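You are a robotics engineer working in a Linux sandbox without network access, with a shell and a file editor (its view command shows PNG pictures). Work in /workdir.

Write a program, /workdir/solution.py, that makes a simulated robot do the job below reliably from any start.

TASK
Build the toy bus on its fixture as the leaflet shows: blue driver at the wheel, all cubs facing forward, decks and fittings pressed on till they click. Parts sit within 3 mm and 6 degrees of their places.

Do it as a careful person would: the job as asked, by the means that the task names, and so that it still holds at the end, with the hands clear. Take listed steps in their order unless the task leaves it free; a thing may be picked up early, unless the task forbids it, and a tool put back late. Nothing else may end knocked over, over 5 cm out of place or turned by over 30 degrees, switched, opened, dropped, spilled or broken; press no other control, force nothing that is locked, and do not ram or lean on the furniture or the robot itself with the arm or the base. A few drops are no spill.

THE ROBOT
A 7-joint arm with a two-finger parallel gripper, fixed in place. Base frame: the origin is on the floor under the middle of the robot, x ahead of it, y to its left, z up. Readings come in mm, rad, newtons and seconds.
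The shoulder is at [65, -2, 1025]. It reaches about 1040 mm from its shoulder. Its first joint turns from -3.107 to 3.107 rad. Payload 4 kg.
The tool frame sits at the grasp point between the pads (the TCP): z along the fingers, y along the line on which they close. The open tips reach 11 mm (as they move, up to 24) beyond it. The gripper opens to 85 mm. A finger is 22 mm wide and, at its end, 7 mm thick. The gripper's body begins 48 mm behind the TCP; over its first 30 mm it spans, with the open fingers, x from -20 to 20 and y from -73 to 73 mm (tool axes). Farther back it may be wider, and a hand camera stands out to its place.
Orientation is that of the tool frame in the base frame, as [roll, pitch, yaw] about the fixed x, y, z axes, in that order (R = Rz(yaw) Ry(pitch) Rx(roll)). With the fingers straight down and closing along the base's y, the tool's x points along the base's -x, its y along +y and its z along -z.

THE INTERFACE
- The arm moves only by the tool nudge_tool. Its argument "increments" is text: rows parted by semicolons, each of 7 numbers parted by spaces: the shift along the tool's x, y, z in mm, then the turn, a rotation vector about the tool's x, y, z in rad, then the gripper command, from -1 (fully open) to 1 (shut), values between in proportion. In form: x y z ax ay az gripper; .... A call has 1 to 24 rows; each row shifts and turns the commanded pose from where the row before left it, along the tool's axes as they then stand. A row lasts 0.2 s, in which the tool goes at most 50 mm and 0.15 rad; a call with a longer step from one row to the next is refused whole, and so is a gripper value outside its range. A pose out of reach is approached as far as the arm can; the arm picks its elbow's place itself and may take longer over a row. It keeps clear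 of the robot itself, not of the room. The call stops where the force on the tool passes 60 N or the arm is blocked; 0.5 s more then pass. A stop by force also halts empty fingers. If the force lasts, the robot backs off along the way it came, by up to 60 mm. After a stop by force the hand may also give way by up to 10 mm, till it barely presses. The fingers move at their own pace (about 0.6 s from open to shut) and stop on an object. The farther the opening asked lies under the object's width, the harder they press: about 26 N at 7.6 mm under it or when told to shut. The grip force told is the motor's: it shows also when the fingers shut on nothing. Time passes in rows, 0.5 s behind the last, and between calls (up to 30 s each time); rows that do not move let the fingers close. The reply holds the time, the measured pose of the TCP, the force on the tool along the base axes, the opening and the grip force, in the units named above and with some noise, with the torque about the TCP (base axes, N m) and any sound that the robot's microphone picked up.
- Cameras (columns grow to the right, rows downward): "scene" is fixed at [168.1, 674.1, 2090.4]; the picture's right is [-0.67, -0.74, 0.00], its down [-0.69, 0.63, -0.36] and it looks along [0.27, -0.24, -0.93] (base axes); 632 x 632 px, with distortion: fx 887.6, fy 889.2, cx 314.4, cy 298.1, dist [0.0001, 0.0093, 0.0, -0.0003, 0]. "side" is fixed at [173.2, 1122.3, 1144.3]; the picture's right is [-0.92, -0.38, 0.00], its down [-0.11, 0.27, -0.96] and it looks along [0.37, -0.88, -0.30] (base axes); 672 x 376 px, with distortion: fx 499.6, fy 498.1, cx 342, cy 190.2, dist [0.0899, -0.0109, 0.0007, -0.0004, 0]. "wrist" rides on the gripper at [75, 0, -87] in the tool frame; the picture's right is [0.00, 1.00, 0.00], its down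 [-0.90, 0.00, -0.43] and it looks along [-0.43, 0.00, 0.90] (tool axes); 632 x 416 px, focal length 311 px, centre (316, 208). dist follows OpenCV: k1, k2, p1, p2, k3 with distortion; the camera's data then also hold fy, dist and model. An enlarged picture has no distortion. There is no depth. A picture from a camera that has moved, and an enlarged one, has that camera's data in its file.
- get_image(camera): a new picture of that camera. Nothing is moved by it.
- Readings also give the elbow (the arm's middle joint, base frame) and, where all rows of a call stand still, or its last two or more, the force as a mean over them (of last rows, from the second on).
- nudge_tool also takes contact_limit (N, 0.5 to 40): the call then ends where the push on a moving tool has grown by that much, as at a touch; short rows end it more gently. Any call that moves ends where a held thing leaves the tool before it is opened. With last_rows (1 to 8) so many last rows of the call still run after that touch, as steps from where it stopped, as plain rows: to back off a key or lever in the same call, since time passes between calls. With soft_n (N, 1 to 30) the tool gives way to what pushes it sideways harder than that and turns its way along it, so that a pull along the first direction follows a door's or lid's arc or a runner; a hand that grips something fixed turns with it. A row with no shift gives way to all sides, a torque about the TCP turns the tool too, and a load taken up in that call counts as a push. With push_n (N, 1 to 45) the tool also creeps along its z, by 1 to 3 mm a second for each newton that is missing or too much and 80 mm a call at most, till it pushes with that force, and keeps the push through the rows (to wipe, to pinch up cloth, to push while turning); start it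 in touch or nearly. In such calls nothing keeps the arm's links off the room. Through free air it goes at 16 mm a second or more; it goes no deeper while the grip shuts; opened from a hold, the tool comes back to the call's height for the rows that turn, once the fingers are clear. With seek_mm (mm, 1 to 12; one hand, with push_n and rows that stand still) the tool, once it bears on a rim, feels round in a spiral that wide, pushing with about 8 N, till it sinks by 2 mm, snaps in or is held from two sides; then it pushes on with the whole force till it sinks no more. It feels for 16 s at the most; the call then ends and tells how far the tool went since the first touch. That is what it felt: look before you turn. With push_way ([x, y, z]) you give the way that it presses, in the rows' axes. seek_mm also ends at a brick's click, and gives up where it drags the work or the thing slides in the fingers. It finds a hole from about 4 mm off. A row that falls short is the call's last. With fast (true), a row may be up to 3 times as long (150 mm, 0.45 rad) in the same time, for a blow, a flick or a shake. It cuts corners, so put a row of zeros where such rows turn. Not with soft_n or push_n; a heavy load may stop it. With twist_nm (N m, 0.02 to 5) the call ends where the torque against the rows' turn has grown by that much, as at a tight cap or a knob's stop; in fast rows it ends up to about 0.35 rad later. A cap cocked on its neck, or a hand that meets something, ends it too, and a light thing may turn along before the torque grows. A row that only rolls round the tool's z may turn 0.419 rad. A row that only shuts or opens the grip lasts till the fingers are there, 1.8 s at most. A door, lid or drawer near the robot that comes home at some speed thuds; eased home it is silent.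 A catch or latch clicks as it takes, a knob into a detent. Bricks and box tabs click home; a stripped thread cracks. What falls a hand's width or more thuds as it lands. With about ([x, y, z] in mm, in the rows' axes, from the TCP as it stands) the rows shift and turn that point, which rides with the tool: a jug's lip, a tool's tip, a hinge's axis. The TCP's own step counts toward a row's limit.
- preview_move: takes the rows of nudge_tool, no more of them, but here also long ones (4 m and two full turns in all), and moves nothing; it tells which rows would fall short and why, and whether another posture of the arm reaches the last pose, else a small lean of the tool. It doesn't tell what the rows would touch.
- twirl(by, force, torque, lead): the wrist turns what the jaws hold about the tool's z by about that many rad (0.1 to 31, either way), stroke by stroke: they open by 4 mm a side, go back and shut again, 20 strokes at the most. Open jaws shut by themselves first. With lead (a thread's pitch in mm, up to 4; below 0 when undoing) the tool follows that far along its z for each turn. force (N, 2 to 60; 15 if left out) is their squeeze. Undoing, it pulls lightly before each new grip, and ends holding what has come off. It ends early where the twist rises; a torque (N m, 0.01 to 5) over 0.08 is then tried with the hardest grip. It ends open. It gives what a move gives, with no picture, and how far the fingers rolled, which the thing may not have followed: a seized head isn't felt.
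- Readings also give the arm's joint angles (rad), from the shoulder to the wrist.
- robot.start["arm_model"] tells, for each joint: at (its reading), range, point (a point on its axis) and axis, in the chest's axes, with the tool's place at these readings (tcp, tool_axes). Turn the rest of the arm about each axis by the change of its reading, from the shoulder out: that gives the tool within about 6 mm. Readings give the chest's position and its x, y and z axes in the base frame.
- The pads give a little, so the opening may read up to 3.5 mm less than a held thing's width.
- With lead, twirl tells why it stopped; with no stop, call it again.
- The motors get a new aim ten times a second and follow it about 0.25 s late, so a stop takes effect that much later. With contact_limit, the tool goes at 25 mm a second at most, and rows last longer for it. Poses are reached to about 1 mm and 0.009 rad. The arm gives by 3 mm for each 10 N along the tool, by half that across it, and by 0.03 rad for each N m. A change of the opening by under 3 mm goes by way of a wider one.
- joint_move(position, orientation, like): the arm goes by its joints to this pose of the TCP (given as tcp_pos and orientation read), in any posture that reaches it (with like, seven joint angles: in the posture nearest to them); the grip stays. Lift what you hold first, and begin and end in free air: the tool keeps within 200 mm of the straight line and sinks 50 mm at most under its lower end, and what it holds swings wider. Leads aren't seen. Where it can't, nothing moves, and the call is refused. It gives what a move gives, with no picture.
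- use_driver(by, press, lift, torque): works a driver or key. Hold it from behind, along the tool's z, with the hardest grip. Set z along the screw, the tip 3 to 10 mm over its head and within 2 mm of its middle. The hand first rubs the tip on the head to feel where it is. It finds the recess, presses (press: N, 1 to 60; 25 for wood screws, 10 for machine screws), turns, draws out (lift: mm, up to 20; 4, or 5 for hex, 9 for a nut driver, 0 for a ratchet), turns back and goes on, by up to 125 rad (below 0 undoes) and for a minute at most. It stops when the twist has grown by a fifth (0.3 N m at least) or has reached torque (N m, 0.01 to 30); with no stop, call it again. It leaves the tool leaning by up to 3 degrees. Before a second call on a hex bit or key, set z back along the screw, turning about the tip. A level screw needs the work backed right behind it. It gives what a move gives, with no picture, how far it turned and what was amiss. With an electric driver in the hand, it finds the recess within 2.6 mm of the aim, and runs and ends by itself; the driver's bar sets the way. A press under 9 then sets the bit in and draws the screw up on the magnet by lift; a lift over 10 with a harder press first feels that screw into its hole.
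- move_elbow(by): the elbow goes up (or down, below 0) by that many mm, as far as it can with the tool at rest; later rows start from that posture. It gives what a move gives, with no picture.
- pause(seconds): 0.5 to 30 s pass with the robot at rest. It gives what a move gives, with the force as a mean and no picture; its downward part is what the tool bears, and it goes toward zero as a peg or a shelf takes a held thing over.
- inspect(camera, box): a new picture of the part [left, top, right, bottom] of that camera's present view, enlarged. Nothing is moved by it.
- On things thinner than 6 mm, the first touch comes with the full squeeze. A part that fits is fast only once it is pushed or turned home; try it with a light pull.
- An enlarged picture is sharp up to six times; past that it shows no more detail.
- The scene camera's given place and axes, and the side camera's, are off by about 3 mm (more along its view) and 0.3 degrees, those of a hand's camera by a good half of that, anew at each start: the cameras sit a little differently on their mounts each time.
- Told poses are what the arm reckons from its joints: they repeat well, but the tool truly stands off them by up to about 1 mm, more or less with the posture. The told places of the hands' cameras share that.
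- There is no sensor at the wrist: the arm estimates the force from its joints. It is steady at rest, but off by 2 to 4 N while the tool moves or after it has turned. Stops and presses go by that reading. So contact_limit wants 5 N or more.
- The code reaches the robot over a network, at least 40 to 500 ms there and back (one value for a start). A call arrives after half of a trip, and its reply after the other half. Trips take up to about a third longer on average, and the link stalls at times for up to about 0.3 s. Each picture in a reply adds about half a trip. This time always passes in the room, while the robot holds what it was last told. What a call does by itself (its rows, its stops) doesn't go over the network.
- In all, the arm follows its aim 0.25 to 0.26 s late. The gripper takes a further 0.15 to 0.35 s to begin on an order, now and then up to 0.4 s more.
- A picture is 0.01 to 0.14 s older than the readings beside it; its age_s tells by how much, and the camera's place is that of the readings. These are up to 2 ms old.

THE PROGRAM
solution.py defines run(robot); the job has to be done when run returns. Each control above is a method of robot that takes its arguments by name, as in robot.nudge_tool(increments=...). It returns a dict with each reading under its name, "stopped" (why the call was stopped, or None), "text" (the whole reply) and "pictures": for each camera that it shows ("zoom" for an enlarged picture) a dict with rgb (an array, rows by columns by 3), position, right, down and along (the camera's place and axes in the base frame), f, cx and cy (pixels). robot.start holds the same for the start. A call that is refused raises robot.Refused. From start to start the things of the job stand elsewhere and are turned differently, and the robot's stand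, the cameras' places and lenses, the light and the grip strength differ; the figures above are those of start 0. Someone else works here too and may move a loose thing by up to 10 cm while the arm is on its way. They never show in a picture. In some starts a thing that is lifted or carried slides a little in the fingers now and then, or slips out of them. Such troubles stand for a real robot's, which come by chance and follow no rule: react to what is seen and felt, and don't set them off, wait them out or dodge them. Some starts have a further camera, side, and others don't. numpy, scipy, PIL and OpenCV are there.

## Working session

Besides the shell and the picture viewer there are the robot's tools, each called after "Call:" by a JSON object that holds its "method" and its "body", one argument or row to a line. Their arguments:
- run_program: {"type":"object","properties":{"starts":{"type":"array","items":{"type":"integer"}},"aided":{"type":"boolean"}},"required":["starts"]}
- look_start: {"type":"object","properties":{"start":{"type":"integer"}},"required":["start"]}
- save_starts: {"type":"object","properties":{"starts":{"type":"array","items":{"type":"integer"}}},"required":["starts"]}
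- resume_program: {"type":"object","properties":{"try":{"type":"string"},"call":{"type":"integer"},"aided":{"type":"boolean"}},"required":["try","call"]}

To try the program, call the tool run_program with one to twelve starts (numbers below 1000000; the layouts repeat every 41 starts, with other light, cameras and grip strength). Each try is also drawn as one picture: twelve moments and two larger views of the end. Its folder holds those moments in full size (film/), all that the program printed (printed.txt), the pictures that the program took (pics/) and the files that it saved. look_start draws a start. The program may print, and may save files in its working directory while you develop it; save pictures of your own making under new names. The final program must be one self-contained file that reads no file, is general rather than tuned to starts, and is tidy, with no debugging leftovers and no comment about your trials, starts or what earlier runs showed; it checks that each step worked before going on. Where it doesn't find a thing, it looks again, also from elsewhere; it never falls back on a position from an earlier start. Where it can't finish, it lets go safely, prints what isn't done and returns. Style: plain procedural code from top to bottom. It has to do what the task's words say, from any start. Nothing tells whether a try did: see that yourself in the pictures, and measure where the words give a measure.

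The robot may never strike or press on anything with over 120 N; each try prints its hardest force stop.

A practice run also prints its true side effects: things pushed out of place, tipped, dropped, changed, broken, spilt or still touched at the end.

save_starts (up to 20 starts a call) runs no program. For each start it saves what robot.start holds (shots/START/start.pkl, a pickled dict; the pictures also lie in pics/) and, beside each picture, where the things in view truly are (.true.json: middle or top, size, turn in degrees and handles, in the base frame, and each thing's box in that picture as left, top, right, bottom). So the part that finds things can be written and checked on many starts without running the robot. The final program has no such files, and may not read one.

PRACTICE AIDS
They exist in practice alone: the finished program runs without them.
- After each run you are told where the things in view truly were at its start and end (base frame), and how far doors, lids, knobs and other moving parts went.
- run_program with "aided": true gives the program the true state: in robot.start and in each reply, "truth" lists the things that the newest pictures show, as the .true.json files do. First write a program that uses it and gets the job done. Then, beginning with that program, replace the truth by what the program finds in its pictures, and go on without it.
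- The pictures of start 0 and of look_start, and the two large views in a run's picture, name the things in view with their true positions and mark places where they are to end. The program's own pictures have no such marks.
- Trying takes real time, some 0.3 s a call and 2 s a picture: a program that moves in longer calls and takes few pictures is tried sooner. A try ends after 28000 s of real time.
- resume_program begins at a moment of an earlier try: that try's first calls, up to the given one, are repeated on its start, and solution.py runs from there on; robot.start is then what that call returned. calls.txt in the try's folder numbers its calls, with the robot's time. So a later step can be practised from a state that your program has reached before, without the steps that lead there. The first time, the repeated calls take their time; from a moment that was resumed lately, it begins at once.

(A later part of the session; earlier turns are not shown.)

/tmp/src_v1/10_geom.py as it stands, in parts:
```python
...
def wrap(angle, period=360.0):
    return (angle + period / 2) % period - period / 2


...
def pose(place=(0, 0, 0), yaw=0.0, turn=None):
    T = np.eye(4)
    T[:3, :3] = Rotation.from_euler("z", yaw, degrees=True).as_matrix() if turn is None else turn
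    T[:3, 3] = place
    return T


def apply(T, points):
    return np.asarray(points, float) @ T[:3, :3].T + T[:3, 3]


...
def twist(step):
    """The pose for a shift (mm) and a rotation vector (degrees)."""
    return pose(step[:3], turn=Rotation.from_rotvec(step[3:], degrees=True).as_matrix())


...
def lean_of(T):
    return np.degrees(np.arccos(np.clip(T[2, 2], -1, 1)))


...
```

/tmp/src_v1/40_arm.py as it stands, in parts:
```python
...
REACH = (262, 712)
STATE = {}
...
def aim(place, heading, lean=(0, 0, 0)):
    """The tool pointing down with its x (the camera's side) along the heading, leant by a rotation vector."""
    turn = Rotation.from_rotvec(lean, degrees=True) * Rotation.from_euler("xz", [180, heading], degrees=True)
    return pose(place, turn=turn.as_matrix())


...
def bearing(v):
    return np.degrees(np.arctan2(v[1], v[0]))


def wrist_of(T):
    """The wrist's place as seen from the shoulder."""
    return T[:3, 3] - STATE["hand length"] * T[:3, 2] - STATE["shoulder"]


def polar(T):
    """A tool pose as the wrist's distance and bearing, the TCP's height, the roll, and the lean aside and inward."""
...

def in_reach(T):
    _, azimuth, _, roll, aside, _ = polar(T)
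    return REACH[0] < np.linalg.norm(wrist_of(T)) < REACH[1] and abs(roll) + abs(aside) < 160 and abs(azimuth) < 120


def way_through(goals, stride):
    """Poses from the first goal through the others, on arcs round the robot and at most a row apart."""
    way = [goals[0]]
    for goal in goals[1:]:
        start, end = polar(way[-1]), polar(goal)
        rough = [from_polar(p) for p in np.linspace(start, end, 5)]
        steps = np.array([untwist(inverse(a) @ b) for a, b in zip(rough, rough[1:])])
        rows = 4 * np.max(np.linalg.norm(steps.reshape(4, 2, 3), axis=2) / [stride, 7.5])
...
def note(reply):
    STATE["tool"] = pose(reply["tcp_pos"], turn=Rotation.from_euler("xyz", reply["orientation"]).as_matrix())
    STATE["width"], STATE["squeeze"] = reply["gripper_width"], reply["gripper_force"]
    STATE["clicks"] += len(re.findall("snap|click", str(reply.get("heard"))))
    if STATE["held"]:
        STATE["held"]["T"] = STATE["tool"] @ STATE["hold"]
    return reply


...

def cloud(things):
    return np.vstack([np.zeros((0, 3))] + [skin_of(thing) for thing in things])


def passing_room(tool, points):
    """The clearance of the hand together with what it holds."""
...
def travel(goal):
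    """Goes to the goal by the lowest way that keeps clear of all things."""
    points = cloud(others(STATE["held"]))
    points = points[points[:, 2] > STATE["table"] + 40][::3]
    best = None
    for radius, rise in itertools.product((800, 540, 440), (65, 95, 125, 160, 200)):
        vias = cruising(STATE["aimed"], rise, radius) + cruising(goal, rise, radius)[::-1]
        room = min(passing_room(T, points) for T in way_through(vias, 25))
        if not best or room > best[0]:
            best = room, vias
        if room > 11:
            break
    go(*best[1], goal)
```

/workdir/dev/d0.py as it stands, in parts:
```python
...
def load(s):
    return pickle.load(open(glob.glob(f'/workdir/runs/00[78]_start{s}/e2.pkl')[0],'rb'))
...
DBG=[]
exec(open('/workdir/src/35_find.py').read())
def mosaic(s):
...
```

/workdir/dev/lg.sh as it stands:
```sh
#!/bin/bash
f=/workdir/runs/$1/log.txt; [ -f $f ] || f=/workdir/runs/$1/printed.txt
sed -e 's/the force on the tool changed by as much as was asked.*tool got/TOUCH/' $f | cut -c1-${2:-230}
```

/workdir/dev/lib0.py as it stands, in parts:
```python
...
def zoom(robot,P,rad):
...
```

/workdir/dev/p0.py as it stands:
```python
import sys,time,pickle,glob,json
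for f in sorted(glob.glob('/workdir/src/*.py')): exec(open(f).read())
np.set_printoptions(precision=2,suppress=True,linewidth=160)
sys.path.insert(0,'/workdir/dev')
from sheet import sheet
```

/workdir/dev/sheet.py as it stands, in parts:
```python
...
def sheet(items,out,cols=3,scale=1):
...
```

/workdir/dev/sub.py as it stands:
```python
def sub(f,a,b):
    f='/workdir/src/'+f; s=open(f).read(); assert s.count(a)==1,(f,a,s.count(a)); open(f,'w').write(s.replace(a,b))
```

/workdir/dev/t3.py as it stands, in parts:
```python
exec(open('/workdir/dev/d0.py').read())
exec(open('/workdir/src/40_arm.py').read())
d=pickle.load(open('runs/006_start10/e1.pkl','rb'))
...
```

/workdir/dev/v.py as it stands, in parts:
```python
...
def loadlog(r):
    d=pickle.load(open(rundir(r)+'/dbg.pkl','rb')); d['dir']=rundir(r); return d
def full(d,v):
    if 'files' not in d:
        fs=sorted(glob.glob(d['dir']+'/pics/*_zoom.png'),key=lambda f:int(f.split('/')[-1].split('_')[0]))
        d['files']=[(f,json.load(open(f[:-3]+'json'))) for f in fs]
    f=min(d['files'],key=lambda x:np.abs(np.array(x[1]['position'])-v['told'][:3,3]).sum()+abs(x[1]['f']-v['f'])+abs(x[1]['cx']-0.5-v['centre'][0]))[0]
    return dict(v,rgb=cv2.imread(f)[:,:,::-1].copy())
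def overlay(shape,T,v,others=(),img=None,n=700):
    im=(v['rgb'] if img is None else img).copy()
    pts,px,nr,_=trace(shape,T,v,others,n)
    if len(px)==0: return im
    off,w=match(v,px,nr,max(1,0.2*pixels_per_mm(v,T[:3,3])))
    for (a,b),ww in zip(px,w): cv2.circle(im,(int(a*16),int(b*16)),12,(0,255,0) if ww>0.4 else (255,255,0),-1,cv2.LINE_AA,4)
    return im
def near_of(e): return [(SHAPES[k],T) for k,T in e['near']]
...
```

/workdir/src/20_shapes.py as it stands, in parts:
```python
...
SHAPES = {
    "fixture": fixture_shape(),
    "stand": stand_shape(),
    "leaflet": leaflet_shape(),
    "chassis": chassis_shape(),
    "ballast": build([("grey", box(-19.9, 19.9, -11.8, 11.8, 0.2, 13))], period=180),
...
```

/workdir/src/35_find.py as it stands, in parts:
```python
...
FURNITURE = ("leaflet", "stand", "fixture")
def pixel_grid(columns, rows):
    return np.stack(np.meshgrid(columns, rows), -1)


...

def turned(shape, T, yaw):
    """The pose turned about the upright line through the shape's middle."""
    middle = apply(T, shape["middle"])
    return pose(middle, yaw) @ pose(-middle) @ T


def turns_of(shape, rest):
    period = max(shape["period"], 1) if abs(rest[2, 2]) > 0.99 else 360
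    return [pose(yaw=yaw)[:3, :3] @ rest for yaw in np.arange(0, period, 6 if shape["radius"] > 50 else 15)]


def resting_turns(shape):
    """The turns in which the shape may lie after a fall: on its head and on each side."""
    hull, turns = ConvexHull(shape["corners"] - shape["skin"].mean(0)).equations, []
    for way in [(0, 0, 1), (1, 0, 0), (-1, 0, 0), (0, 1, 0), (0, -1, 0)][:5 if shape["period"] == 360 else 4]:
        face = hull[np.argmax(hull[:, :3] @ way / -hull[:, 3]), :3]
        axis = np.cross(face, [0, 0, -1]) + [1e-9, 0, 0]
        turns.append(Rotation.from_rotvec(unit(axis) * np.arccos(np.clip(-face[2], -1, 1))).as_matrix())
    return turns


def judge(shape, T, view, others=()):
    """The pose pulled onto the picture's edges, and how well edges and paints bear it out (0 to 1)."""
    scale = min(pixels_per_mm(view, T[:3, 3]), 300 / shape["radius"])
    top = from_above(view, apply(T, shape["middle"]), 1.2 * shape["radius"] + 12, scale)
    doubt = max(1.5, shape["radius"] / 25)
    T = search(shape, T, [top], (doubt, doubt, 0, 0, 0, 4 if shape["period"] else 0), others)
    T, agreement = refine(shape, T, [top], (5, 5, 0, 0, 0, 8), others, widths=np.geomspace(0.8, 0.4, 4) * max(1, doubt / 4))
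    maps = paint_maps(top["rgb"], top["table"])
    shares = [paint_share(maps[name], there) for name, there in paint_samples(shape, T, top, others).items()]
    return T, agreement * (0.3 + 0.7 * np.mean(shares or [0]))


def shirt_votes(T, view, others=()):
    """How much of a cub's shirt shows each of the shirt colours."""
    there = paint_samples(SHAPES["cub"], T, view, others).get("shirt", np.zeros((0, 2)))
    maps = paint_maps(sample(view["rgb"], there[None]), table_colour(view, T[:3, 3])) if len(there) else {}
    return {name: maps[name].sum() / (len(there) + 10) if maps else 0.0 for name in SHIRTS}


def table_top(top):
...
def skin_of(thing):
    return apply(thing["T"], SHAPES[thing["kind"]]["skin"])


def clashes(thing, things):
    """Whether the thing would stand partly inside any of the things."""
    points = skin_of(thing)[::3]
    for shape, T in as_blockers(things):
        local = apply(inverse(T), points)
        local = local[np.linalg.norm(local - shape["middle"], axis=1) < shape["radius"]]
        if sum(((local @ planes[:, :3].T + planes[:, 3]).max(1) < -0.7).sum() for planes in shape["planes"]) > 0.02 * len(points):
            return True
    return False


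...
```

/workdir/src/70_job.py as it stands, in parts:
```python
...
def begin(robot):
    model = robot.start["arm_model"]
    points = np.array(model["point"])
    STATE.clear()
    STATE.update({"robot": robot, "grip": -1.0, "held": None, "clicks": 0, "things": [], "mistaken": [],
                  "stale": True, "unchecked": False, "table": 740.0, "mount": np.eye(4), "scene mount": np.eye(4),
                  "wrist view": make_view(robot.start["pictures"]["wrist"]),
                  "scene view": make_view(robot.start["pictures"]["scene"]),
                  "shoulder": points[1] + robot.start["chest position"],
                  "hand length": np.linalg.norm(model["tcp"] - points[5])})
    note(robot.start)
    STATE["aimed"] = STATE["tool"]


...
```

View /workdir/dev/m1.png

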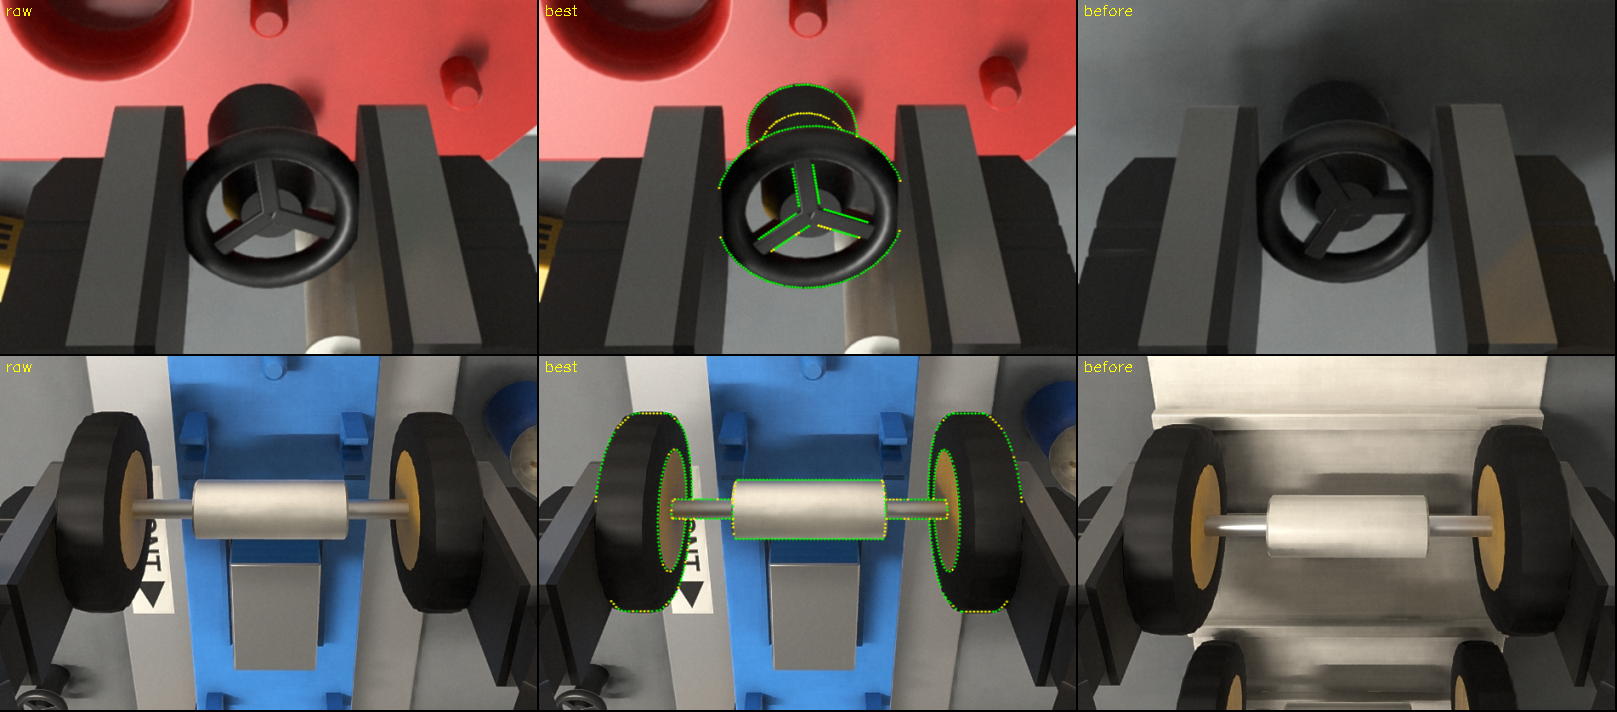

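```bash
cd /workdir && grep -h -o "heard: [a-z, ]*" runs/01[23]_*/printed.txt | sort | uniq -c; grep -n "heard: [^s]" runs/01[23]_*/printed.txt | cut -c1-220; ls runs/00[2-6]*/pics | head -60; ls pics | head
```

```text
      3 heard: pop tcp 
     91 heard: snap 
      1 heard: thud, thud, thud tcp 
runs/012_start0/printed.txt:59:    [278] heard: thud, thud, thud tcp [386.8 556.9 956.8] w 50.0
runs/013_start0/printed.txt:217:    [532] the tool went since the first touch: [-6.6, -5.4, 1.4] | heard: pop tcp [536.8 204.2 886.9] w 4.1
runs/013_start1/printed.txt:206:    [498] the tool went since the first touch: [-3.0, -4.7, 1.7] | heard: pop tcp [492.3 205.1 883.8] w 4.0
runs/013_start5/printed.txt:210:    [511] the tool went since the first touch: [-6.2, -4.9, 1.7] | heard: pop tcp [635.8 204.1 883.3] w 4.0
runs/002_start0/pics:
000_scene.json
000_scene.png
000_side.json
000_side.png
000_wrist.json
000_wrist.png
001_zoom.json
001_zoom.png
002_zoom.json
002_zoom.png
003_zoom.json
003_zoom.png
004_zoom.json
004_zoom.png
005_zoom.json
005_zoom.png
006_zoom.json
006_zoom.png
007_zoom.json
007_zoom.png
008_zoom.json
008_zoom.png
009_zoom.json
009_zoom.png
010_zoom.json
010_zoom.png
011_zoom.json
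011_zoom.png

runs/003_start0/pics:
000_scene.json
000_scene.png
000_side.json
000_side.png
000_wrist.json
000_wrist.png
004_wrist.json
004_wrist.png
005_zoom.json
005_zoom.png

runs/004_start0/pics:
000_scene.json
000_scene.png
000_side.json
000_side.png
000_wrist.json
000_wrist.png
003_zoom.json
003_zoom.png
006_zoom.json
006_zoom.png
008_zoom.json
008_zoom.png
010_zoom.json
010_zoom.png
013_zoom.json
013_zoom.png
015_zoom.json
```

```bash
cd /workdir && for s in 0 5; do dev/lg.sh 013_start$s 200 | sed -n '/STEP 16/,/STEP 17/p' | grep -v "^  fit.*\(look_over\|reach_for\)"; done; cat > dev/t.py <<'E'
exec(open('/workdir/dev/v.py').read())
it=[]
for r,cs in (('013_start1',(486,489,495,502)),('013_start5',range(499,516))):
    d=loadlog(r)
    for e in d['log']:
        c=e['views'][-1]['call']
        if c in cs and e['who']=='seeming_hold':
            for v in e['views']: it.append(('%s %d %s %.2f'%(r[4:],v['call'],e['kind'],e['a']),overlay(SHAPES[e['kind']],e['T'],full(d,v),near_of(e))))
sheet(it,'/workdir/dev/m1.png',4,0.62)
E
python3 dev/t.py
```

```text
STEP 16 ('windscreen', None, 'upper deck', (47.3, 0, 7.8)) call 506 t=913 cpu 96
  pick windscreen [453.23 191.19 740.77] yaw 34.1 lean 0 tilt 12 w 3.7 15.7 room 4.8 to [552.33 209.76 845.03] 
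  fit[518] seeming_hold windscreen a=0.61 d= [ 0.24 -0.06 -0.23  0.    0.82  0.  ]
  held w=4.1 f=21.8
  fit[521] seeming_hold windscreen a=0.54 d= [  1.64   0.04  -4.48   0.   -10.5    0.  ]
  SLID [  5.8    0.04  -4.41   0.   -10.5    0.  ]
    [525] stopped in row 12: TOUCH tcp [548.6 209.6 884.6] w 4.1
  pressed 9: off [-0.92 -0.17  5.84] F [-1.8  0.  -0.3]
  fit[527] seeming_hold windscreen a=0.60 d= [  3.23   0.06   0.13   0.   -10.23   0.  ]
  SLID [  6.51   0.06  -0.01   0.   -10.23   0.  ]
    [531] stopped in row 9: TOUCH tcp [543.3 209.5 885.7] w 4.1
  pressed 9: off [ 0.14 -0.26  8.32] F [-1.   1.2  3.2]
    [532] the tool went since the first touch: [-6.6, -5.4, 1.4] | heard: pop tcp [536.8 204.2 886.9] w 4.1
    [534] stopped in row 5: TOUCH tcp [536.1 204.4 887.1] w 4.1
  pressed 9: off [1.1  0.3  9.72] F [0.1 2.9 0.9]
  fit[536] seeming_hold windscreen a=0.55 d= [ 0.86 -0.03 -1.64  0.    0.2   0.  ]
    [540] stopped in row 5: TOUCH tcp [543.2 209.6 897.5] w 4.1
  pressed 9: off [ 0.04 -0.16 20.12] F [-1.7  1.4  0.5]
    [541] the tool went since the first touch: [0.1, -2.1, -12.2] | stopped in row 2: it sank and bears again, or is held from two sides; the commanded pose is now the measured one tcp [543.3 207.5 88
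    [543] stopped in row 6: TOUCH tcp [543.2 207.7 885.1] w 4.1
  pressed 9: off [-0.1   0.25  7.72] F [0.8 0.6 2.6]
Setback: the windscreen doesn't go into its place
    [546] stopped in row 8: TOUCH tcp [446.9 227.8 781.1] w 4.1
  pressed 6: off [0.27 0.31 7.52] F [0.7 1.3 3.9]
  fit[553] check_fit upper deck a=0.75 d= [-0.46 -0.92  0.16 -0.07 -0.35  0.02]
  pick windscreen [447.38 240.23 741.06] yaw 0.3 lean 0 tilt 0 w 3.7 15.7 room 5.0 to [551.93 208.83 845.03] 
  fit[570] seeming_hold windscreen a=0.60 d= [ 0.36 -0.02 -0.58  0.    0.89  0.  ]
  held w=4.1 f=22.3
  fit[573] seeming_hold windscreen a=0.61 d= [ 1.27  0.03 -2.9  -0.   -3.14  0.  ]
  SLID [ 2.54  0.03 -2.84 -0.   -3.14  0.  ]
    [575] stopped in row 14: TOUCH tcp [549.5 208.5 884. ] w 4.1
  pressed 9: off [-0.04 -0.34  3.07] F [ 0.3 -0.5  1.6]
  fit[577] seeming_hold windscreen a=0.63 d= [ 0.94  0.03 -1.73 -0.   -0.49 -0.  ]
    [579] stopped in row 14: TOUCH tcp [549.8 208.4 883.9] w 4.1
  pressed 9: off [ 0.26 -0.44  2.97] F [-1.1  0.8  2.6]
    [580] the tool went since the first touch: [-1.4, 1.0, -0.3] tcp [548.6 209.5 883.5] w 4.1
    [582] stopped in row 7: TOUCH tcp [547.6 209.9 883.7] w 4.1
  pressed 9: off [0.   0.3  2.77] F [ 0.2 -1.1  0.6]
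  fit[584] seeming_hold windscreen a=0.65 d= [-1.86  0.05  3.41  0.    0.53  0.  ]
    [588] stopped in row 14: TOUCH tcp [549.1 208.8 883.8] w 4.1
  pressed 9: off [-0.44 -0.04  2.87] F [-1.1  1.2  1.3]
    [589] the tool went since the first touch: [-1.8, -1.6, -0.2] tcp [547.2 207.1 883.5] w 4.1
    [591] stopped in row 7: TOUCH tcp [547.4 207.4 883.6] w 4.1
  pressed 9: off [1.   0.   2.67] F [2.2 3.6 1.6]
  fit[598] check_fit windscreen a=0.75 d= [-0.32 -0.52  0.37  0.18 -0.25 -0.28]
STEP 17 ('cub', 'orange', 'upper deck', (-39, 0, 4)) call 598 t=1113 cpu 101
STEP 16 ('windscreen', None, 'upper deck', (47.3, 0, 7.8)) call 489 t=831 cpu 71
  pick windscreen [831.69 263.24 740.34] yaw 80.0 lean 0 tilt 24 w 3.7 15.7 room 4.1 to [649.88 209.79 844.21] 
  fit[500] seeming_hold windscreen a=0.39 d= [-1.2   0.11  2.69  0.    2.09  0.  ]
  held w=4.0 f=28.3
  fit[503] seeming_hold windscreen a=0.61 d= [ 2.88 -0.06 -3.68 -0.   -3.04 -0.  ]
  SLID [ 4.22 -0.06 -3.34 -0.   -3.04 -0.  ]
    [505] stopped in row 14: TOUCH tcp [642.4 209.4 881.7] w 4.0
  pressed 9: off [ 0.65 -0.28  4.78] F [-1.2  1.2  0. ]
  fit[507] seeming_hold windscreen a=0.65 d= [ 0.05 -0.03 -0.06 -0.   -0.01 -0.  ]
    [510] stopped in row 14: TOUCH tcp [641.7 209.3 881.8] w 4.0
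  pressed 9: off [-0.05 -0.38  4.88] F [-0.8  0.4  0.8]
    [511] the tool went since the first touch: [-6.2, -4.9, 1.7] | heard: pop tcp [635.8 204.1 883.3] w 4.0
    [513] stopped in row 8: TOUCH tcp [636.8 204.3 883.6] w 4.0
  pressed 9: off [2.1  0.6  6.68] F [ 0.3  0.4 -0.2]
  fit[515] seeming_hold windscreen a=0.48 d= [ 0.97 -0.04 -4.99  0.    6.13 -0.  ]
  SLID [-1.39 -0.04 -4.85  0.    6.13 -0.  ]
    [518] stopped in row 10: TOUCH tcp [645.9 209.7 882.3] w 4.0
  pressed 9: off [1.04 0.04 9.78] F [-1.9 -0.6  1.5]
    [519] the tool went since the first touch: [-2.0, -1.9, 1.1] tcp [644.1 207.8 883.3] w 4.0
    [521] stopped in row 6: TOUCH tcp [643.4 207.4 883.7] w 4.0
  pressed 9: off [ 0.3   0.1  11.18] F [-0.3  0.5  2. ]
Setback: the windscreen doesn't go into its place
    [524] stopped in row 8: TOUCH tcp [542.5 215.7 779. ] w 4.0
  pressed 6: off [-1.51 -0.16 10.28] F [ 1.1 -0.7  1. ]
  fit[531] check_fit upper deck a=0.79 d= [ 0.54 -1.77  3.9   1.43  0.1   0.49]
  pick windscreen [541.85 211.64 740.76] yaw 0.4 lean 0 tilt 0 w 3.7 15.7 room 5.8 to [649.88 209.79 844.21] 
  fit[548] seeming_hold windscreen a=0.67 d= [-0.33  0.06  0.76  0.   -1.6   0.  ]
  held w=4.0 f=28.7
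  fit[551] seeming_hold windscreen a=0.70 d= [ 0.09  0.04 -0.26  0.    0.18  0.  ]
    [555] stopped in row 9: TOUCH tcp [650.  209.4 894. ] w 4.0
  pressed 9: off [ 0.22 -0.39 10.75] F [-1.7  0.   1.2]
  fit[557] seeming_hold windscreen a=0.67 d= [ 0.03  0.06 -0.17  0.    0.1   0.  ]
    [561] stopped in row 17: TOUCH tcp [649.7 208.6 884.9] w 4.0
  pressed 9: off [-0.08 -1.19  1.65] F [ 0.  -1.   1.3]
  fit[568] check_fit windscreen a=0.70 d= [-0.11 -1.18  0.64  1.61  1.09  0.29]
STEP 17 ('cub', 'orange', 'upper deck', (-39, 0, 4)) call 568 t=983 cpu 76
```

View /workdir/dev/m1.png

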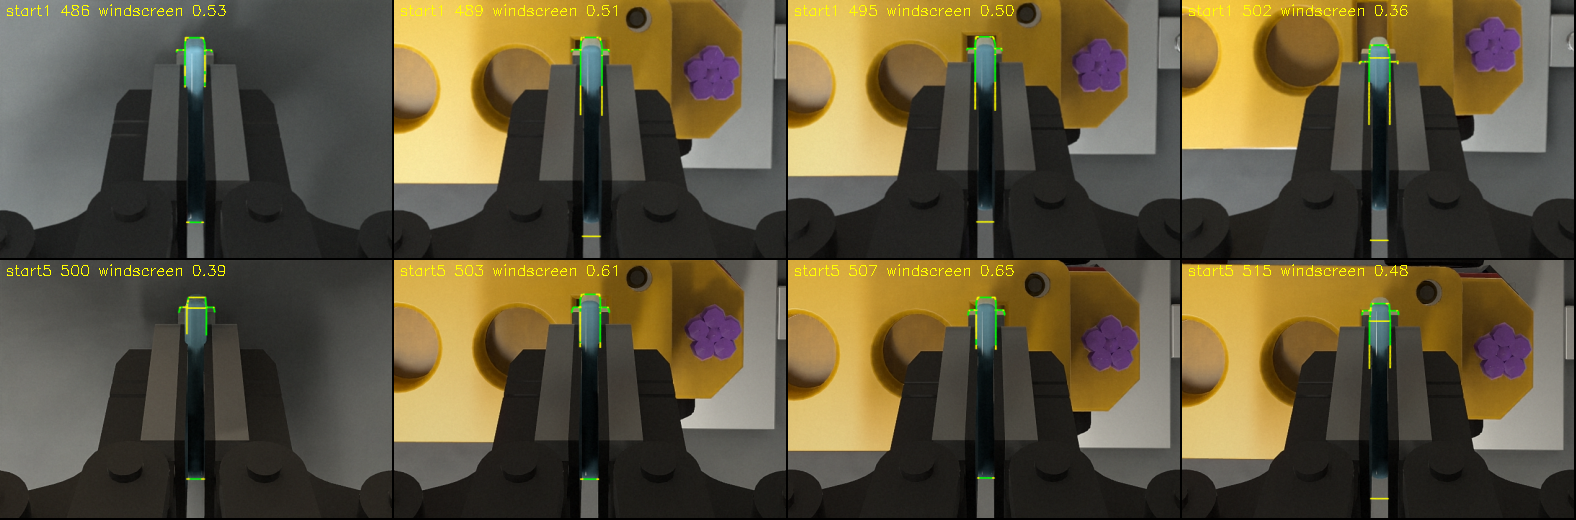

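```bash
cd /workdir && cat > dev/t.py <<'E'
exec(open('/workdir/dev/v.py').read())
fs=sorted(glob.glob('/workdir/runs/002_start0/pics/*zoom.png'))
sheet([(f[-12:],cv2.resize(cv2.imread(f)[:,:,::-1],(300,250))) for f in fs],'/workdir/dev/m1.png',6,0.85)
E
python3 dev/t.py
```

```text
(no output)
```

View /workdir/dev/m1.png

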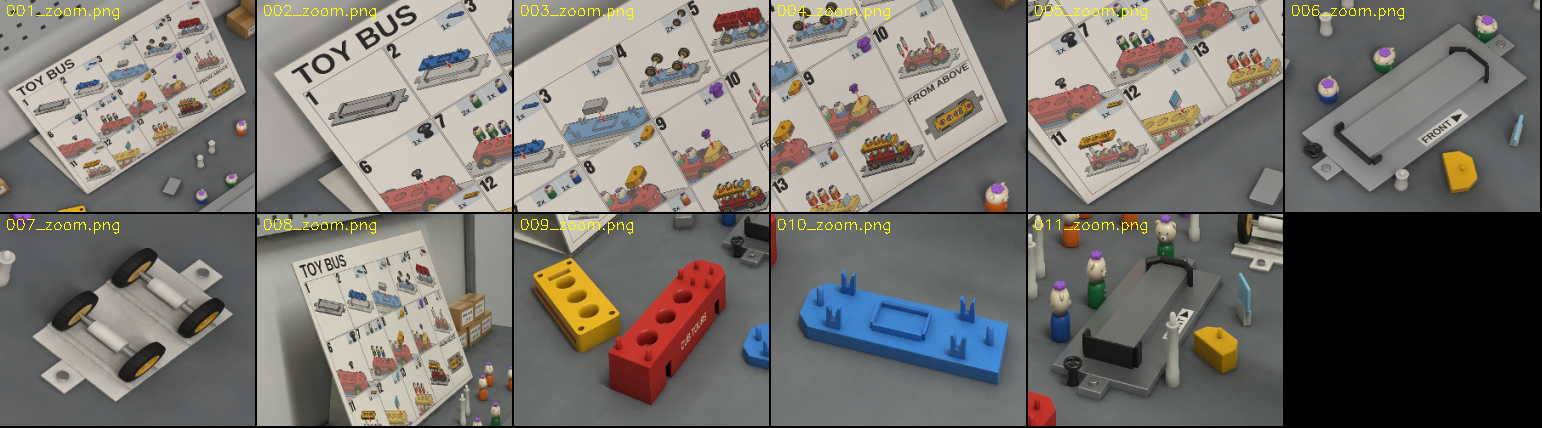

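```bash
cd /workdir && cp -r src dev/src_013 && cat > dev/t.py <<'E'
exec(open('/workdir/dev/sub.py').read())
sub('40_arm.py','''def in_reach(T):
    _, azimuth, _, roll, aside, _ = polar(T)
    return REACH[0] < np.linalg.norm(wrist_of(T)) < REACH[1] and abs(roll) + abs(aside) < 160 and abs(azimuth) < 120
''','''def in_reach(T):
    """Whether the arm gets to this pose with its elbow up and its wrist's joints well within their ranges."""
    wrist, (upper, fore) = wrist_of(T), STATE["arm lengths"]
    distance, azimuth = np.linalg.norm(wrist), bearing(wrist)
    if not REACH[0] < distance < REACH[1] or abs(azimuth) > 120:
        return False
    dip = np.arccos(wrist[2] / distance) + np.arccos((fore ** 2 + distance ** 2 - upper ** 2) / (2 * fore * distance))
    joints = Rotation.from_euler("ZY", [np.radians(azimuth), dip]).as_matrix().T @ T[:3, :3]
    bend, roll = np.degrees(np.arccos(np.clip(joints[2, 2], -1, 1))), polar(T)[3]
    last = roll + wrap(bearing(joints[2]) - roll)
    return 10 < bend < 110 and abs(bearing(joints[:, 2])) < 110 and max(abs(roll), abs(last)) < 160
''')
sub('40_arm.py','''    STATE["width"], STATE["squeeze"] = reply["gripper_width"], reply["gripper_force"]
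    STATE["clicks"] += len(re.findall("snap|click", str(reply.get("heard"))))
''','''    STATE["width"], STATE["joints"] = reply["gripper_width"], reply["joint angles"]
    STATE["clicks"] += len(re.findall("snap|click", str(reply.get("heard"))))
    STATE["popped"] |= "pop" in str(reply.get("heard"))
''')
sub('40_arm.py','''    """Goes to the goal by the lowest way that keeps clear of all things."""
''','''    """Goes to the goal by the lowest way that keeps clear of all things, with the elbow up."""
    if abs(STATE["joints"][2]) > 0.35:
        note(STATE["robot"].move_elbow(by=150))
''')
sub('70_job.py','''"hand length": np.linalg.norm(model["tcp"] - points[5])})''','''"arm lengths": np.linalg.norm(points[[3, 5]] - points[[1, 3]], axis=1),
                  "hand length": np.linalg.norm(model["tcp"] - points[5])})''')
sub('70_job.py','''"clicks": 0,''','''"clicks": 0, "popped": False,''')
E
python3 dev/t.py; cat dev/p1.py; cat > dev/t.py <<'E'
exec(open('/workdir/dev/p0.py').read())
class R: pass
for s in range(0,20):
    r=R(); r.start=pickle.load(open(f'/workdir/shots/{s}/start.pkl','rb')); begin(r)
    T=STATE['tool']; wrist, (upper, fore) = wrist_of(T), STATE["arm lengths"]
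    distance, azimuth = np.linalg.norm(wrist), bearing(wrist)
    dip = np.arccos(wrist[2] / distance) + np.arccos((fore ** 2 + distance ** 2 - upper ** 2) / (2 * fore * distance))
    joints = Rotation.from_euler("ZY", [np.radians(azimuth), dip]).as_matrix().T @ T[:3, :3]
    print(s,np.degrees(r.start['joint angles']).round(),'|',np.array([azimuth,bearing(joints[:,2]),np.degrees(np.arccos(joints[2,2])),bearing(joints[2]),polar(T)[3]]).round(),STATE['arm lengths'],STATE['hand length'].round(),STATE['shoulder'])
for lean in ([30,0,0],[-30,0,0],[0,40,0]):
    T=aim((500,0,800),40,lean); wrist=wrist_of(T);distance, azimuth = np.linalg.norm(wrist), bearing(wrist)
    dip = np.arccos(wrist[2] / distance) + np.arccos((fore ** 2 + distance ** 2 - upper ** 2) / (2 * fore * distance))
    joints = Rotation.from_euler("ZY", [np.radians(azimuth), dip]).as_matrix().T @ T[:3, :3]
    print(np.array([azimuth,bearing(joints[:,2]),np.degrees(np.arccos(joints[2,2])),bearing(joints[2]),polar(T)[3]]).round())
E
python3 dev/t.py
```

```text
exec(open('/workdir/dev/p0.py').read())
W=pickle.load(open('/workdir/dev/worlds.pkl','rb'))
for s in map(int,sys.argv[1:]):
    w=W[s]; things=[dict(t) for t in w['things']]
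    for t,v in zip(things,w['votes']): t['votes']=v
    STATE.clear(); STATE.update({'things':things,'table':740.,'shoulder':np.array([65,-2,1025.]),'hand length':309.5,'held':None,'table view':w['top'],'table mask':np.unpackbits(w['table'])[:w['shape'][0]*w['shape'][1]].reshape(w['shape'])})
    log=[]; t0=time.time(); fx=the('fixture')
    for kind,shirt,sup,place in STEPS:
        for c in loose_things() if kind=='pillar' else []:
            if c['kind'] not in DECKS and np.linalg.norm(c['T'][:3,3]-fx['T'][:3,3])<150 and not stays_in_reach(c,[]):
                mp=moving_plan(c,others(c)); log.append('PRE %s %s'%(c['kind'],bool(mp)))
                if mp: c['T']=mp['goal']
        th=min((t for t in loose_things() if t['kind']==kind),key=lambda t:(shirt and -int(t['votes'][shirt]>=max(t['votes'].values())) or 0,np.linalg.norm(t['T'][:3,3]-fx['T'][:3,3])))
        goal=the(sup)['T']@pose(place)
        for attempt in range(5):
            plan=fitting_plan(th,goal,others(th))
            if plan:
                if plan['pose'][2,2]>-.99: log.append('%s^%.0f'%(kind[:4],180-lean_of(plan['pose'])))
                break
            ideal=fitting_plan(th,goal,fixed_things())
            cands=(in_the_way(th,ideal) if ideal else [])+[th]
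            mp=moving_plan(th,fixed_things())
            if mp: cands+=in_the_way(th,mp)
            for c in cands:
                mp=moving_plan(c,others(c))
                if mp:
                    log.append('%s: MOVE %s %s>%s tilt %.0f'%(kind,'self' if c is th else c['kind'],c['T'][:2,3].round().astype(int).tolist(),mp['goal'][:2,3].round().astype(int).tolist(),180-lean_of(mp['pose']))); c['T']=mp['goal']; break
            else:
                mp=raking_plan(th,others(th))
                if mp:
                    log.append('RAKE %s %.0f tilt %.0f'%(kind,np.linalg.norm(mp['goal'][:3,3]-th['T'][:3,3]),180-lean_of(mp['pose']))); th['T']=mp['goal']; continue
                log.append('!!STUCK %s %s yaw %.0f'%(kind,th['T'][:2,3].round(),yaw_of(th['T']))); break
        th['T']=goal; th['built']=True
    print(s,'%.0fs'%(time.time()-t0),'; '.join(log))
0 [ 69.  19.  -3.  88.   1.  73. 108.] | [ 72.  -0.  73. 108. 108.] [420.8  314.47] 310.0 [  65.1   -1.8 1024.8]
1 [ 40.  14.  -5.  84.   1.  82. 135.] | [ 45.   0.  82. 136. 136.] [420.73 314.48] 310.0 [  63.4   -4.1 1024.7]
2 [  25.   32.   44.   80.  -22.   77. -161.] | [  -0.   -0.   73. -180. -180.] [420.79 314.44] 310.0 [  62.3   -4.9 1024.9]
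3 [  -5.   13.   24.   89.   -6.   79. -151.] | [ -22.    0.   79. -158. -158.] [420.75 314.34] 310.0 [  59.7   -5.5 1024.8]
4 [   0.   13.   24.   88.   -5.   80. -155.] | [ -18.    0.   79. -162. -162.] [420.8  314.51] 310.0 [  60.1   -5.4 1024.9]
5 [ 58.  17.  -1.  89.   0.  74. 121.] | [ 60.  -0.  74. 120. 120.] [420.76 314.43] 310.0 [  64.5   -2.7 1024.8]
6 [-13.  35. -51.  80.  28.  77. 141.] | [ 17.  -0.  72. 163. 163.] [420.8  314.39] 310.0 [  59.    -5.2 1025. ]
7 [ -9.  30. -45.  69.  21.  89. 148.] | [ 16.  -0.  86. 164. 164.] [420.82 314.39] 310.0 [  59.3   -5.2 1024.9]
8 [  18.   12.   43.   92.   -9.   79. -154.] | [ -16.   -0.   78. -164. -164.] [420.75 314.43] 310.0 [  61.7   -5.2 1024.9]
9 [ 53.  16.  -0.  93.   0.  71. 127.] | [ 54.  -0.  71. 126. 126.] [420.76 314.4 ] 310.0 [  64.2   -3.2 1024.9]
10 [ 62.  18.  -1.  83.   0.  79. 117.] | [ 63.  -0.  79. 117. 117.] [420.8  314.42] 310.0 [  64.5   -2.5 1024.8]
11 [ 41.  16.  -4.  92.   1.  72. 135.] | [ 45.  -0.  72. 135. 135.] [420.72 314.42] 310.0 [  63.5   -4.  1024.7]
12 [ 78.  17.  -2.  87.   1.  76. 100.] | [81.  0. 76. 99. 99.] [420.77 314.49] 310.0 [  65.2   -1.  1024.7]
13 [ 47.  18.  -1.  95.   0.  67. 132.] | [ 49.  -0.  67. 131. 131.] [420.75 314.41] 310.0 [  63.9   -3.7 1024.8]
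14 [ 26.  10. -16.  93.   3.  78. 138.] | [ 40.  -0.  78. 140. 140.] [420.78 314.42] 310.0 [  62.6   -4.8 1024.7]
15 [ 69.  27.   1.  81.  -0.  73. 112.] | [ 69.   0.  73. 111. 111.] [420.8  314.48] 310.0 [  65.    -1.9 1024.8]
16 [  14.   13.   40.   88.   -8.   82. -154.] | [ -16.   -0.   81. -164. -164.] [420.78 314.47] 310.0 [  61.4   -5.2 1024.7]
17 [  18.   30.   41.   84.  -20.   73. -156.] | [  -6.    0.   70. -174. -174.] [420.78 314.37] 310.0 [  61.7   -5.1 1024.9]
18 [ 11.  38. -31.  69.  19.  77. 139.] | [ 28.   0.  76. 152. 152.] [420.83 314.43] 310.0 [  60.8   -5.4 1024.7]
19 [-29.  25. -65.  88.  22.  81. 143.] | [ 15.  -0.  77. 165. 165.] [420.81 314.39] 310.0 [  57.3   -4.6 1024.8]
[-19.  37.  51.  87.  59.]
[ 20. -37.  52.  -7.  20.]
[ 0.  0. 97. 40. 40.]
```

```bash
cd /workdir && cat > dev/t.py <<'E'
exec(open('/workdir/dev/sub.py').read())
import re
def cut(f,start,end,new):
    f='/workdir/src/'+f; s=open(f).read(); a=s.index(start); b=s.index(end,a+1) if end else len(s); open(f,'w').write(s[:a]+new+s[b:])
open('/workdir/dev/sub.py','a').write('''
def cut(f,start,end,new):
    f='/workdir/src/'+f; s=open(f).read(); assert s.count(start)==1,(f,start); a=s.index(start); b=s.index(end,a+1) if end else len(s); open(f,'w').write(s[:a]+new+s[b:])
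''')
cut('35_find.py','def turned(','def judge(','''def turned(shape, T, yaw):
    """The pose turned about the shape's own upright line through its middle."""
    return T @ pose(shape["middle"], yaw) @ pose(-shape["middle"])


def turns_of(shape, rest):
    period = max(shape["period"], 1) if abs(rest[2, 2]) > 0.99 else 360
    return [pose(yaw=yaw)[:3, :3] @ rest for yaw in np.arange(0, period, 6 if shape["radius"] > 50 else 15)]


def relief(things, table):
    """A function that tells for points how high the things, or the table, stand there."""
    def cells(points):
        return tuple(np.clip(points[:, :2] / 2 + 400.5, 0, 999).astype(int).T)

    heights = np.full((1000, 1000), table, np.float32)
    points = cloud(thing for thing in things if thing["kind"] != "leaflet")
    np.maximum.at(heights, cells(points), points[:, 2])
    heights = cv2.morphologyEx(heights, cv2.MORPH_CLOSE, np.ones((3, 3)))
    return lambda points: heights[cells(points)]


def come_to_rest(shape, T, ground, steps=(0.2, 0.15, 0.1, 0.03, 0)):
    """The pose into which the shape would sink and tip on the ground, by steps of at most so many rad."""
    local, weight = np.vstack([shape["skin"][::6], shape["corners"]]), shape["skin"].mean(0)
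    for step in steps:
        points, centre = apply(T, local), apply(T, weight)
        tips = pixel_grid(*[np.linspace(-step, step, 9)] * 2).reshape(-1, 2)
        lifts = (ground(points) - points[:, 2] - tips @ (points - centre)[:, :2].T).max(1)
        best = np.argmin(lifts + 0.3 * np.linalg.norm(tips, axis=1))
        T = pose(centre) @ twist([0, 0, lifts[best], *np.degrees([tips[best, 1], -tips[best, 0]]), 0]) @ pose(-centre) @ T
    return T


def resting_turns(shape):
    """The turns in which the shape may lie after a fall: on its sides and on its head."""
    turns = [np.eye(3)]
    for lean, yaw in itertools.product((85, 165), range(0, shape["period"] or 1, 90)):
        T = pose(turn=Rotation.from_euler("zy", [yaw, lean], degrees=True).as_matrix())
        turn = come_to_rest(shape, T, lambda points: 0, [0.2] * 9 + [0.1, 0.05, 0.02, 0.01])[:3, :3]
        ups = [apply(pose(yaw=spin), turn[2]) for spin in range(0, 360, shape["period"] or 10)]
        if (np.array(ups) @ np.array(turns)[:, 2].T).max() < 0.8:
            turns.append(turn)
    return turns[1:]


''')
sub('35_find.py','''def clashes(''','''def cloud(things):
    return np.vstack([np.zeros((0, 3))] + [skin_of(thing) for thing in things])


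def clashes(''')
sub('40_arm.py','''def cloud(things):
    return np.vstack([np.zeros((0, 3))] + [skin_of(thing) for thing in things])


''','')
E
python3 dev/t.py; cat > dev/t.py <<'E'
exec(open('/workdir/dev/p0.py').read())
for k,sh in SHAPES.items():
    if k in FURNITURE: continue
    t=time.time(); rs=resting_turns(sh)
    print(k,'%.2fs'%(time.time()-t),len(sh['skin']),len(sh['corners']),sh['skin'].mean(0),[(round(lean_of(r)),round(bearing(-r[2]))) for r in rs])
E
python3 dev/t.py
```

```text
chassis 0.02s 4851 228 [-1.51 -0.12  5.21] [(90, -90), (90, 90), (180, -180)]
ballast 0.01s 1590 8 [-0.02 -0.09  6.6 ] [(90, 0), (90, -90), (180, -180)]
wheel set 0.01s 4196 404 [-0.02 -0.   20.01] [(84, 0), (90, -90), (163, 0)]
lower deck 0.02s 5941 360 [-0.26 -0.05 15.73] [(90, 0), (90, -90), (90, -180), (90, 90), (180, -180)]
steering wheel 0.01s 630 312 [0.01 0.   9.05] [(76, 0), (180, -180)]
cub 0.02s 1968 956 [ 0.26  0.   20.76] [(87, 0), (86, -83), (90, -180), (86, 83)]
bonnet 0.01s 1995 60 [-1.39  0.    7.92] [(90, 0), (90, -90), (90, -180), (90, 90), (152, -180)]
flower 0.00s 654 348 [ 0.03 -0.08  8.83] [(80, -18), (180, -180)]
pillar 0.00s 1229 240 [ 0.02  0.01 22.16] [(90, 0)]
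upper deck 0.02s 5974 300 [-0.05  0.17  8.24] [(90, 0), (90, -90), (90, -180), (90, 90), (180, -180)]
windscreen 0.01s 1220 16 [-0.04 -0.01 13.85] [(96, 0), (90, -90), (180, 90)]
```

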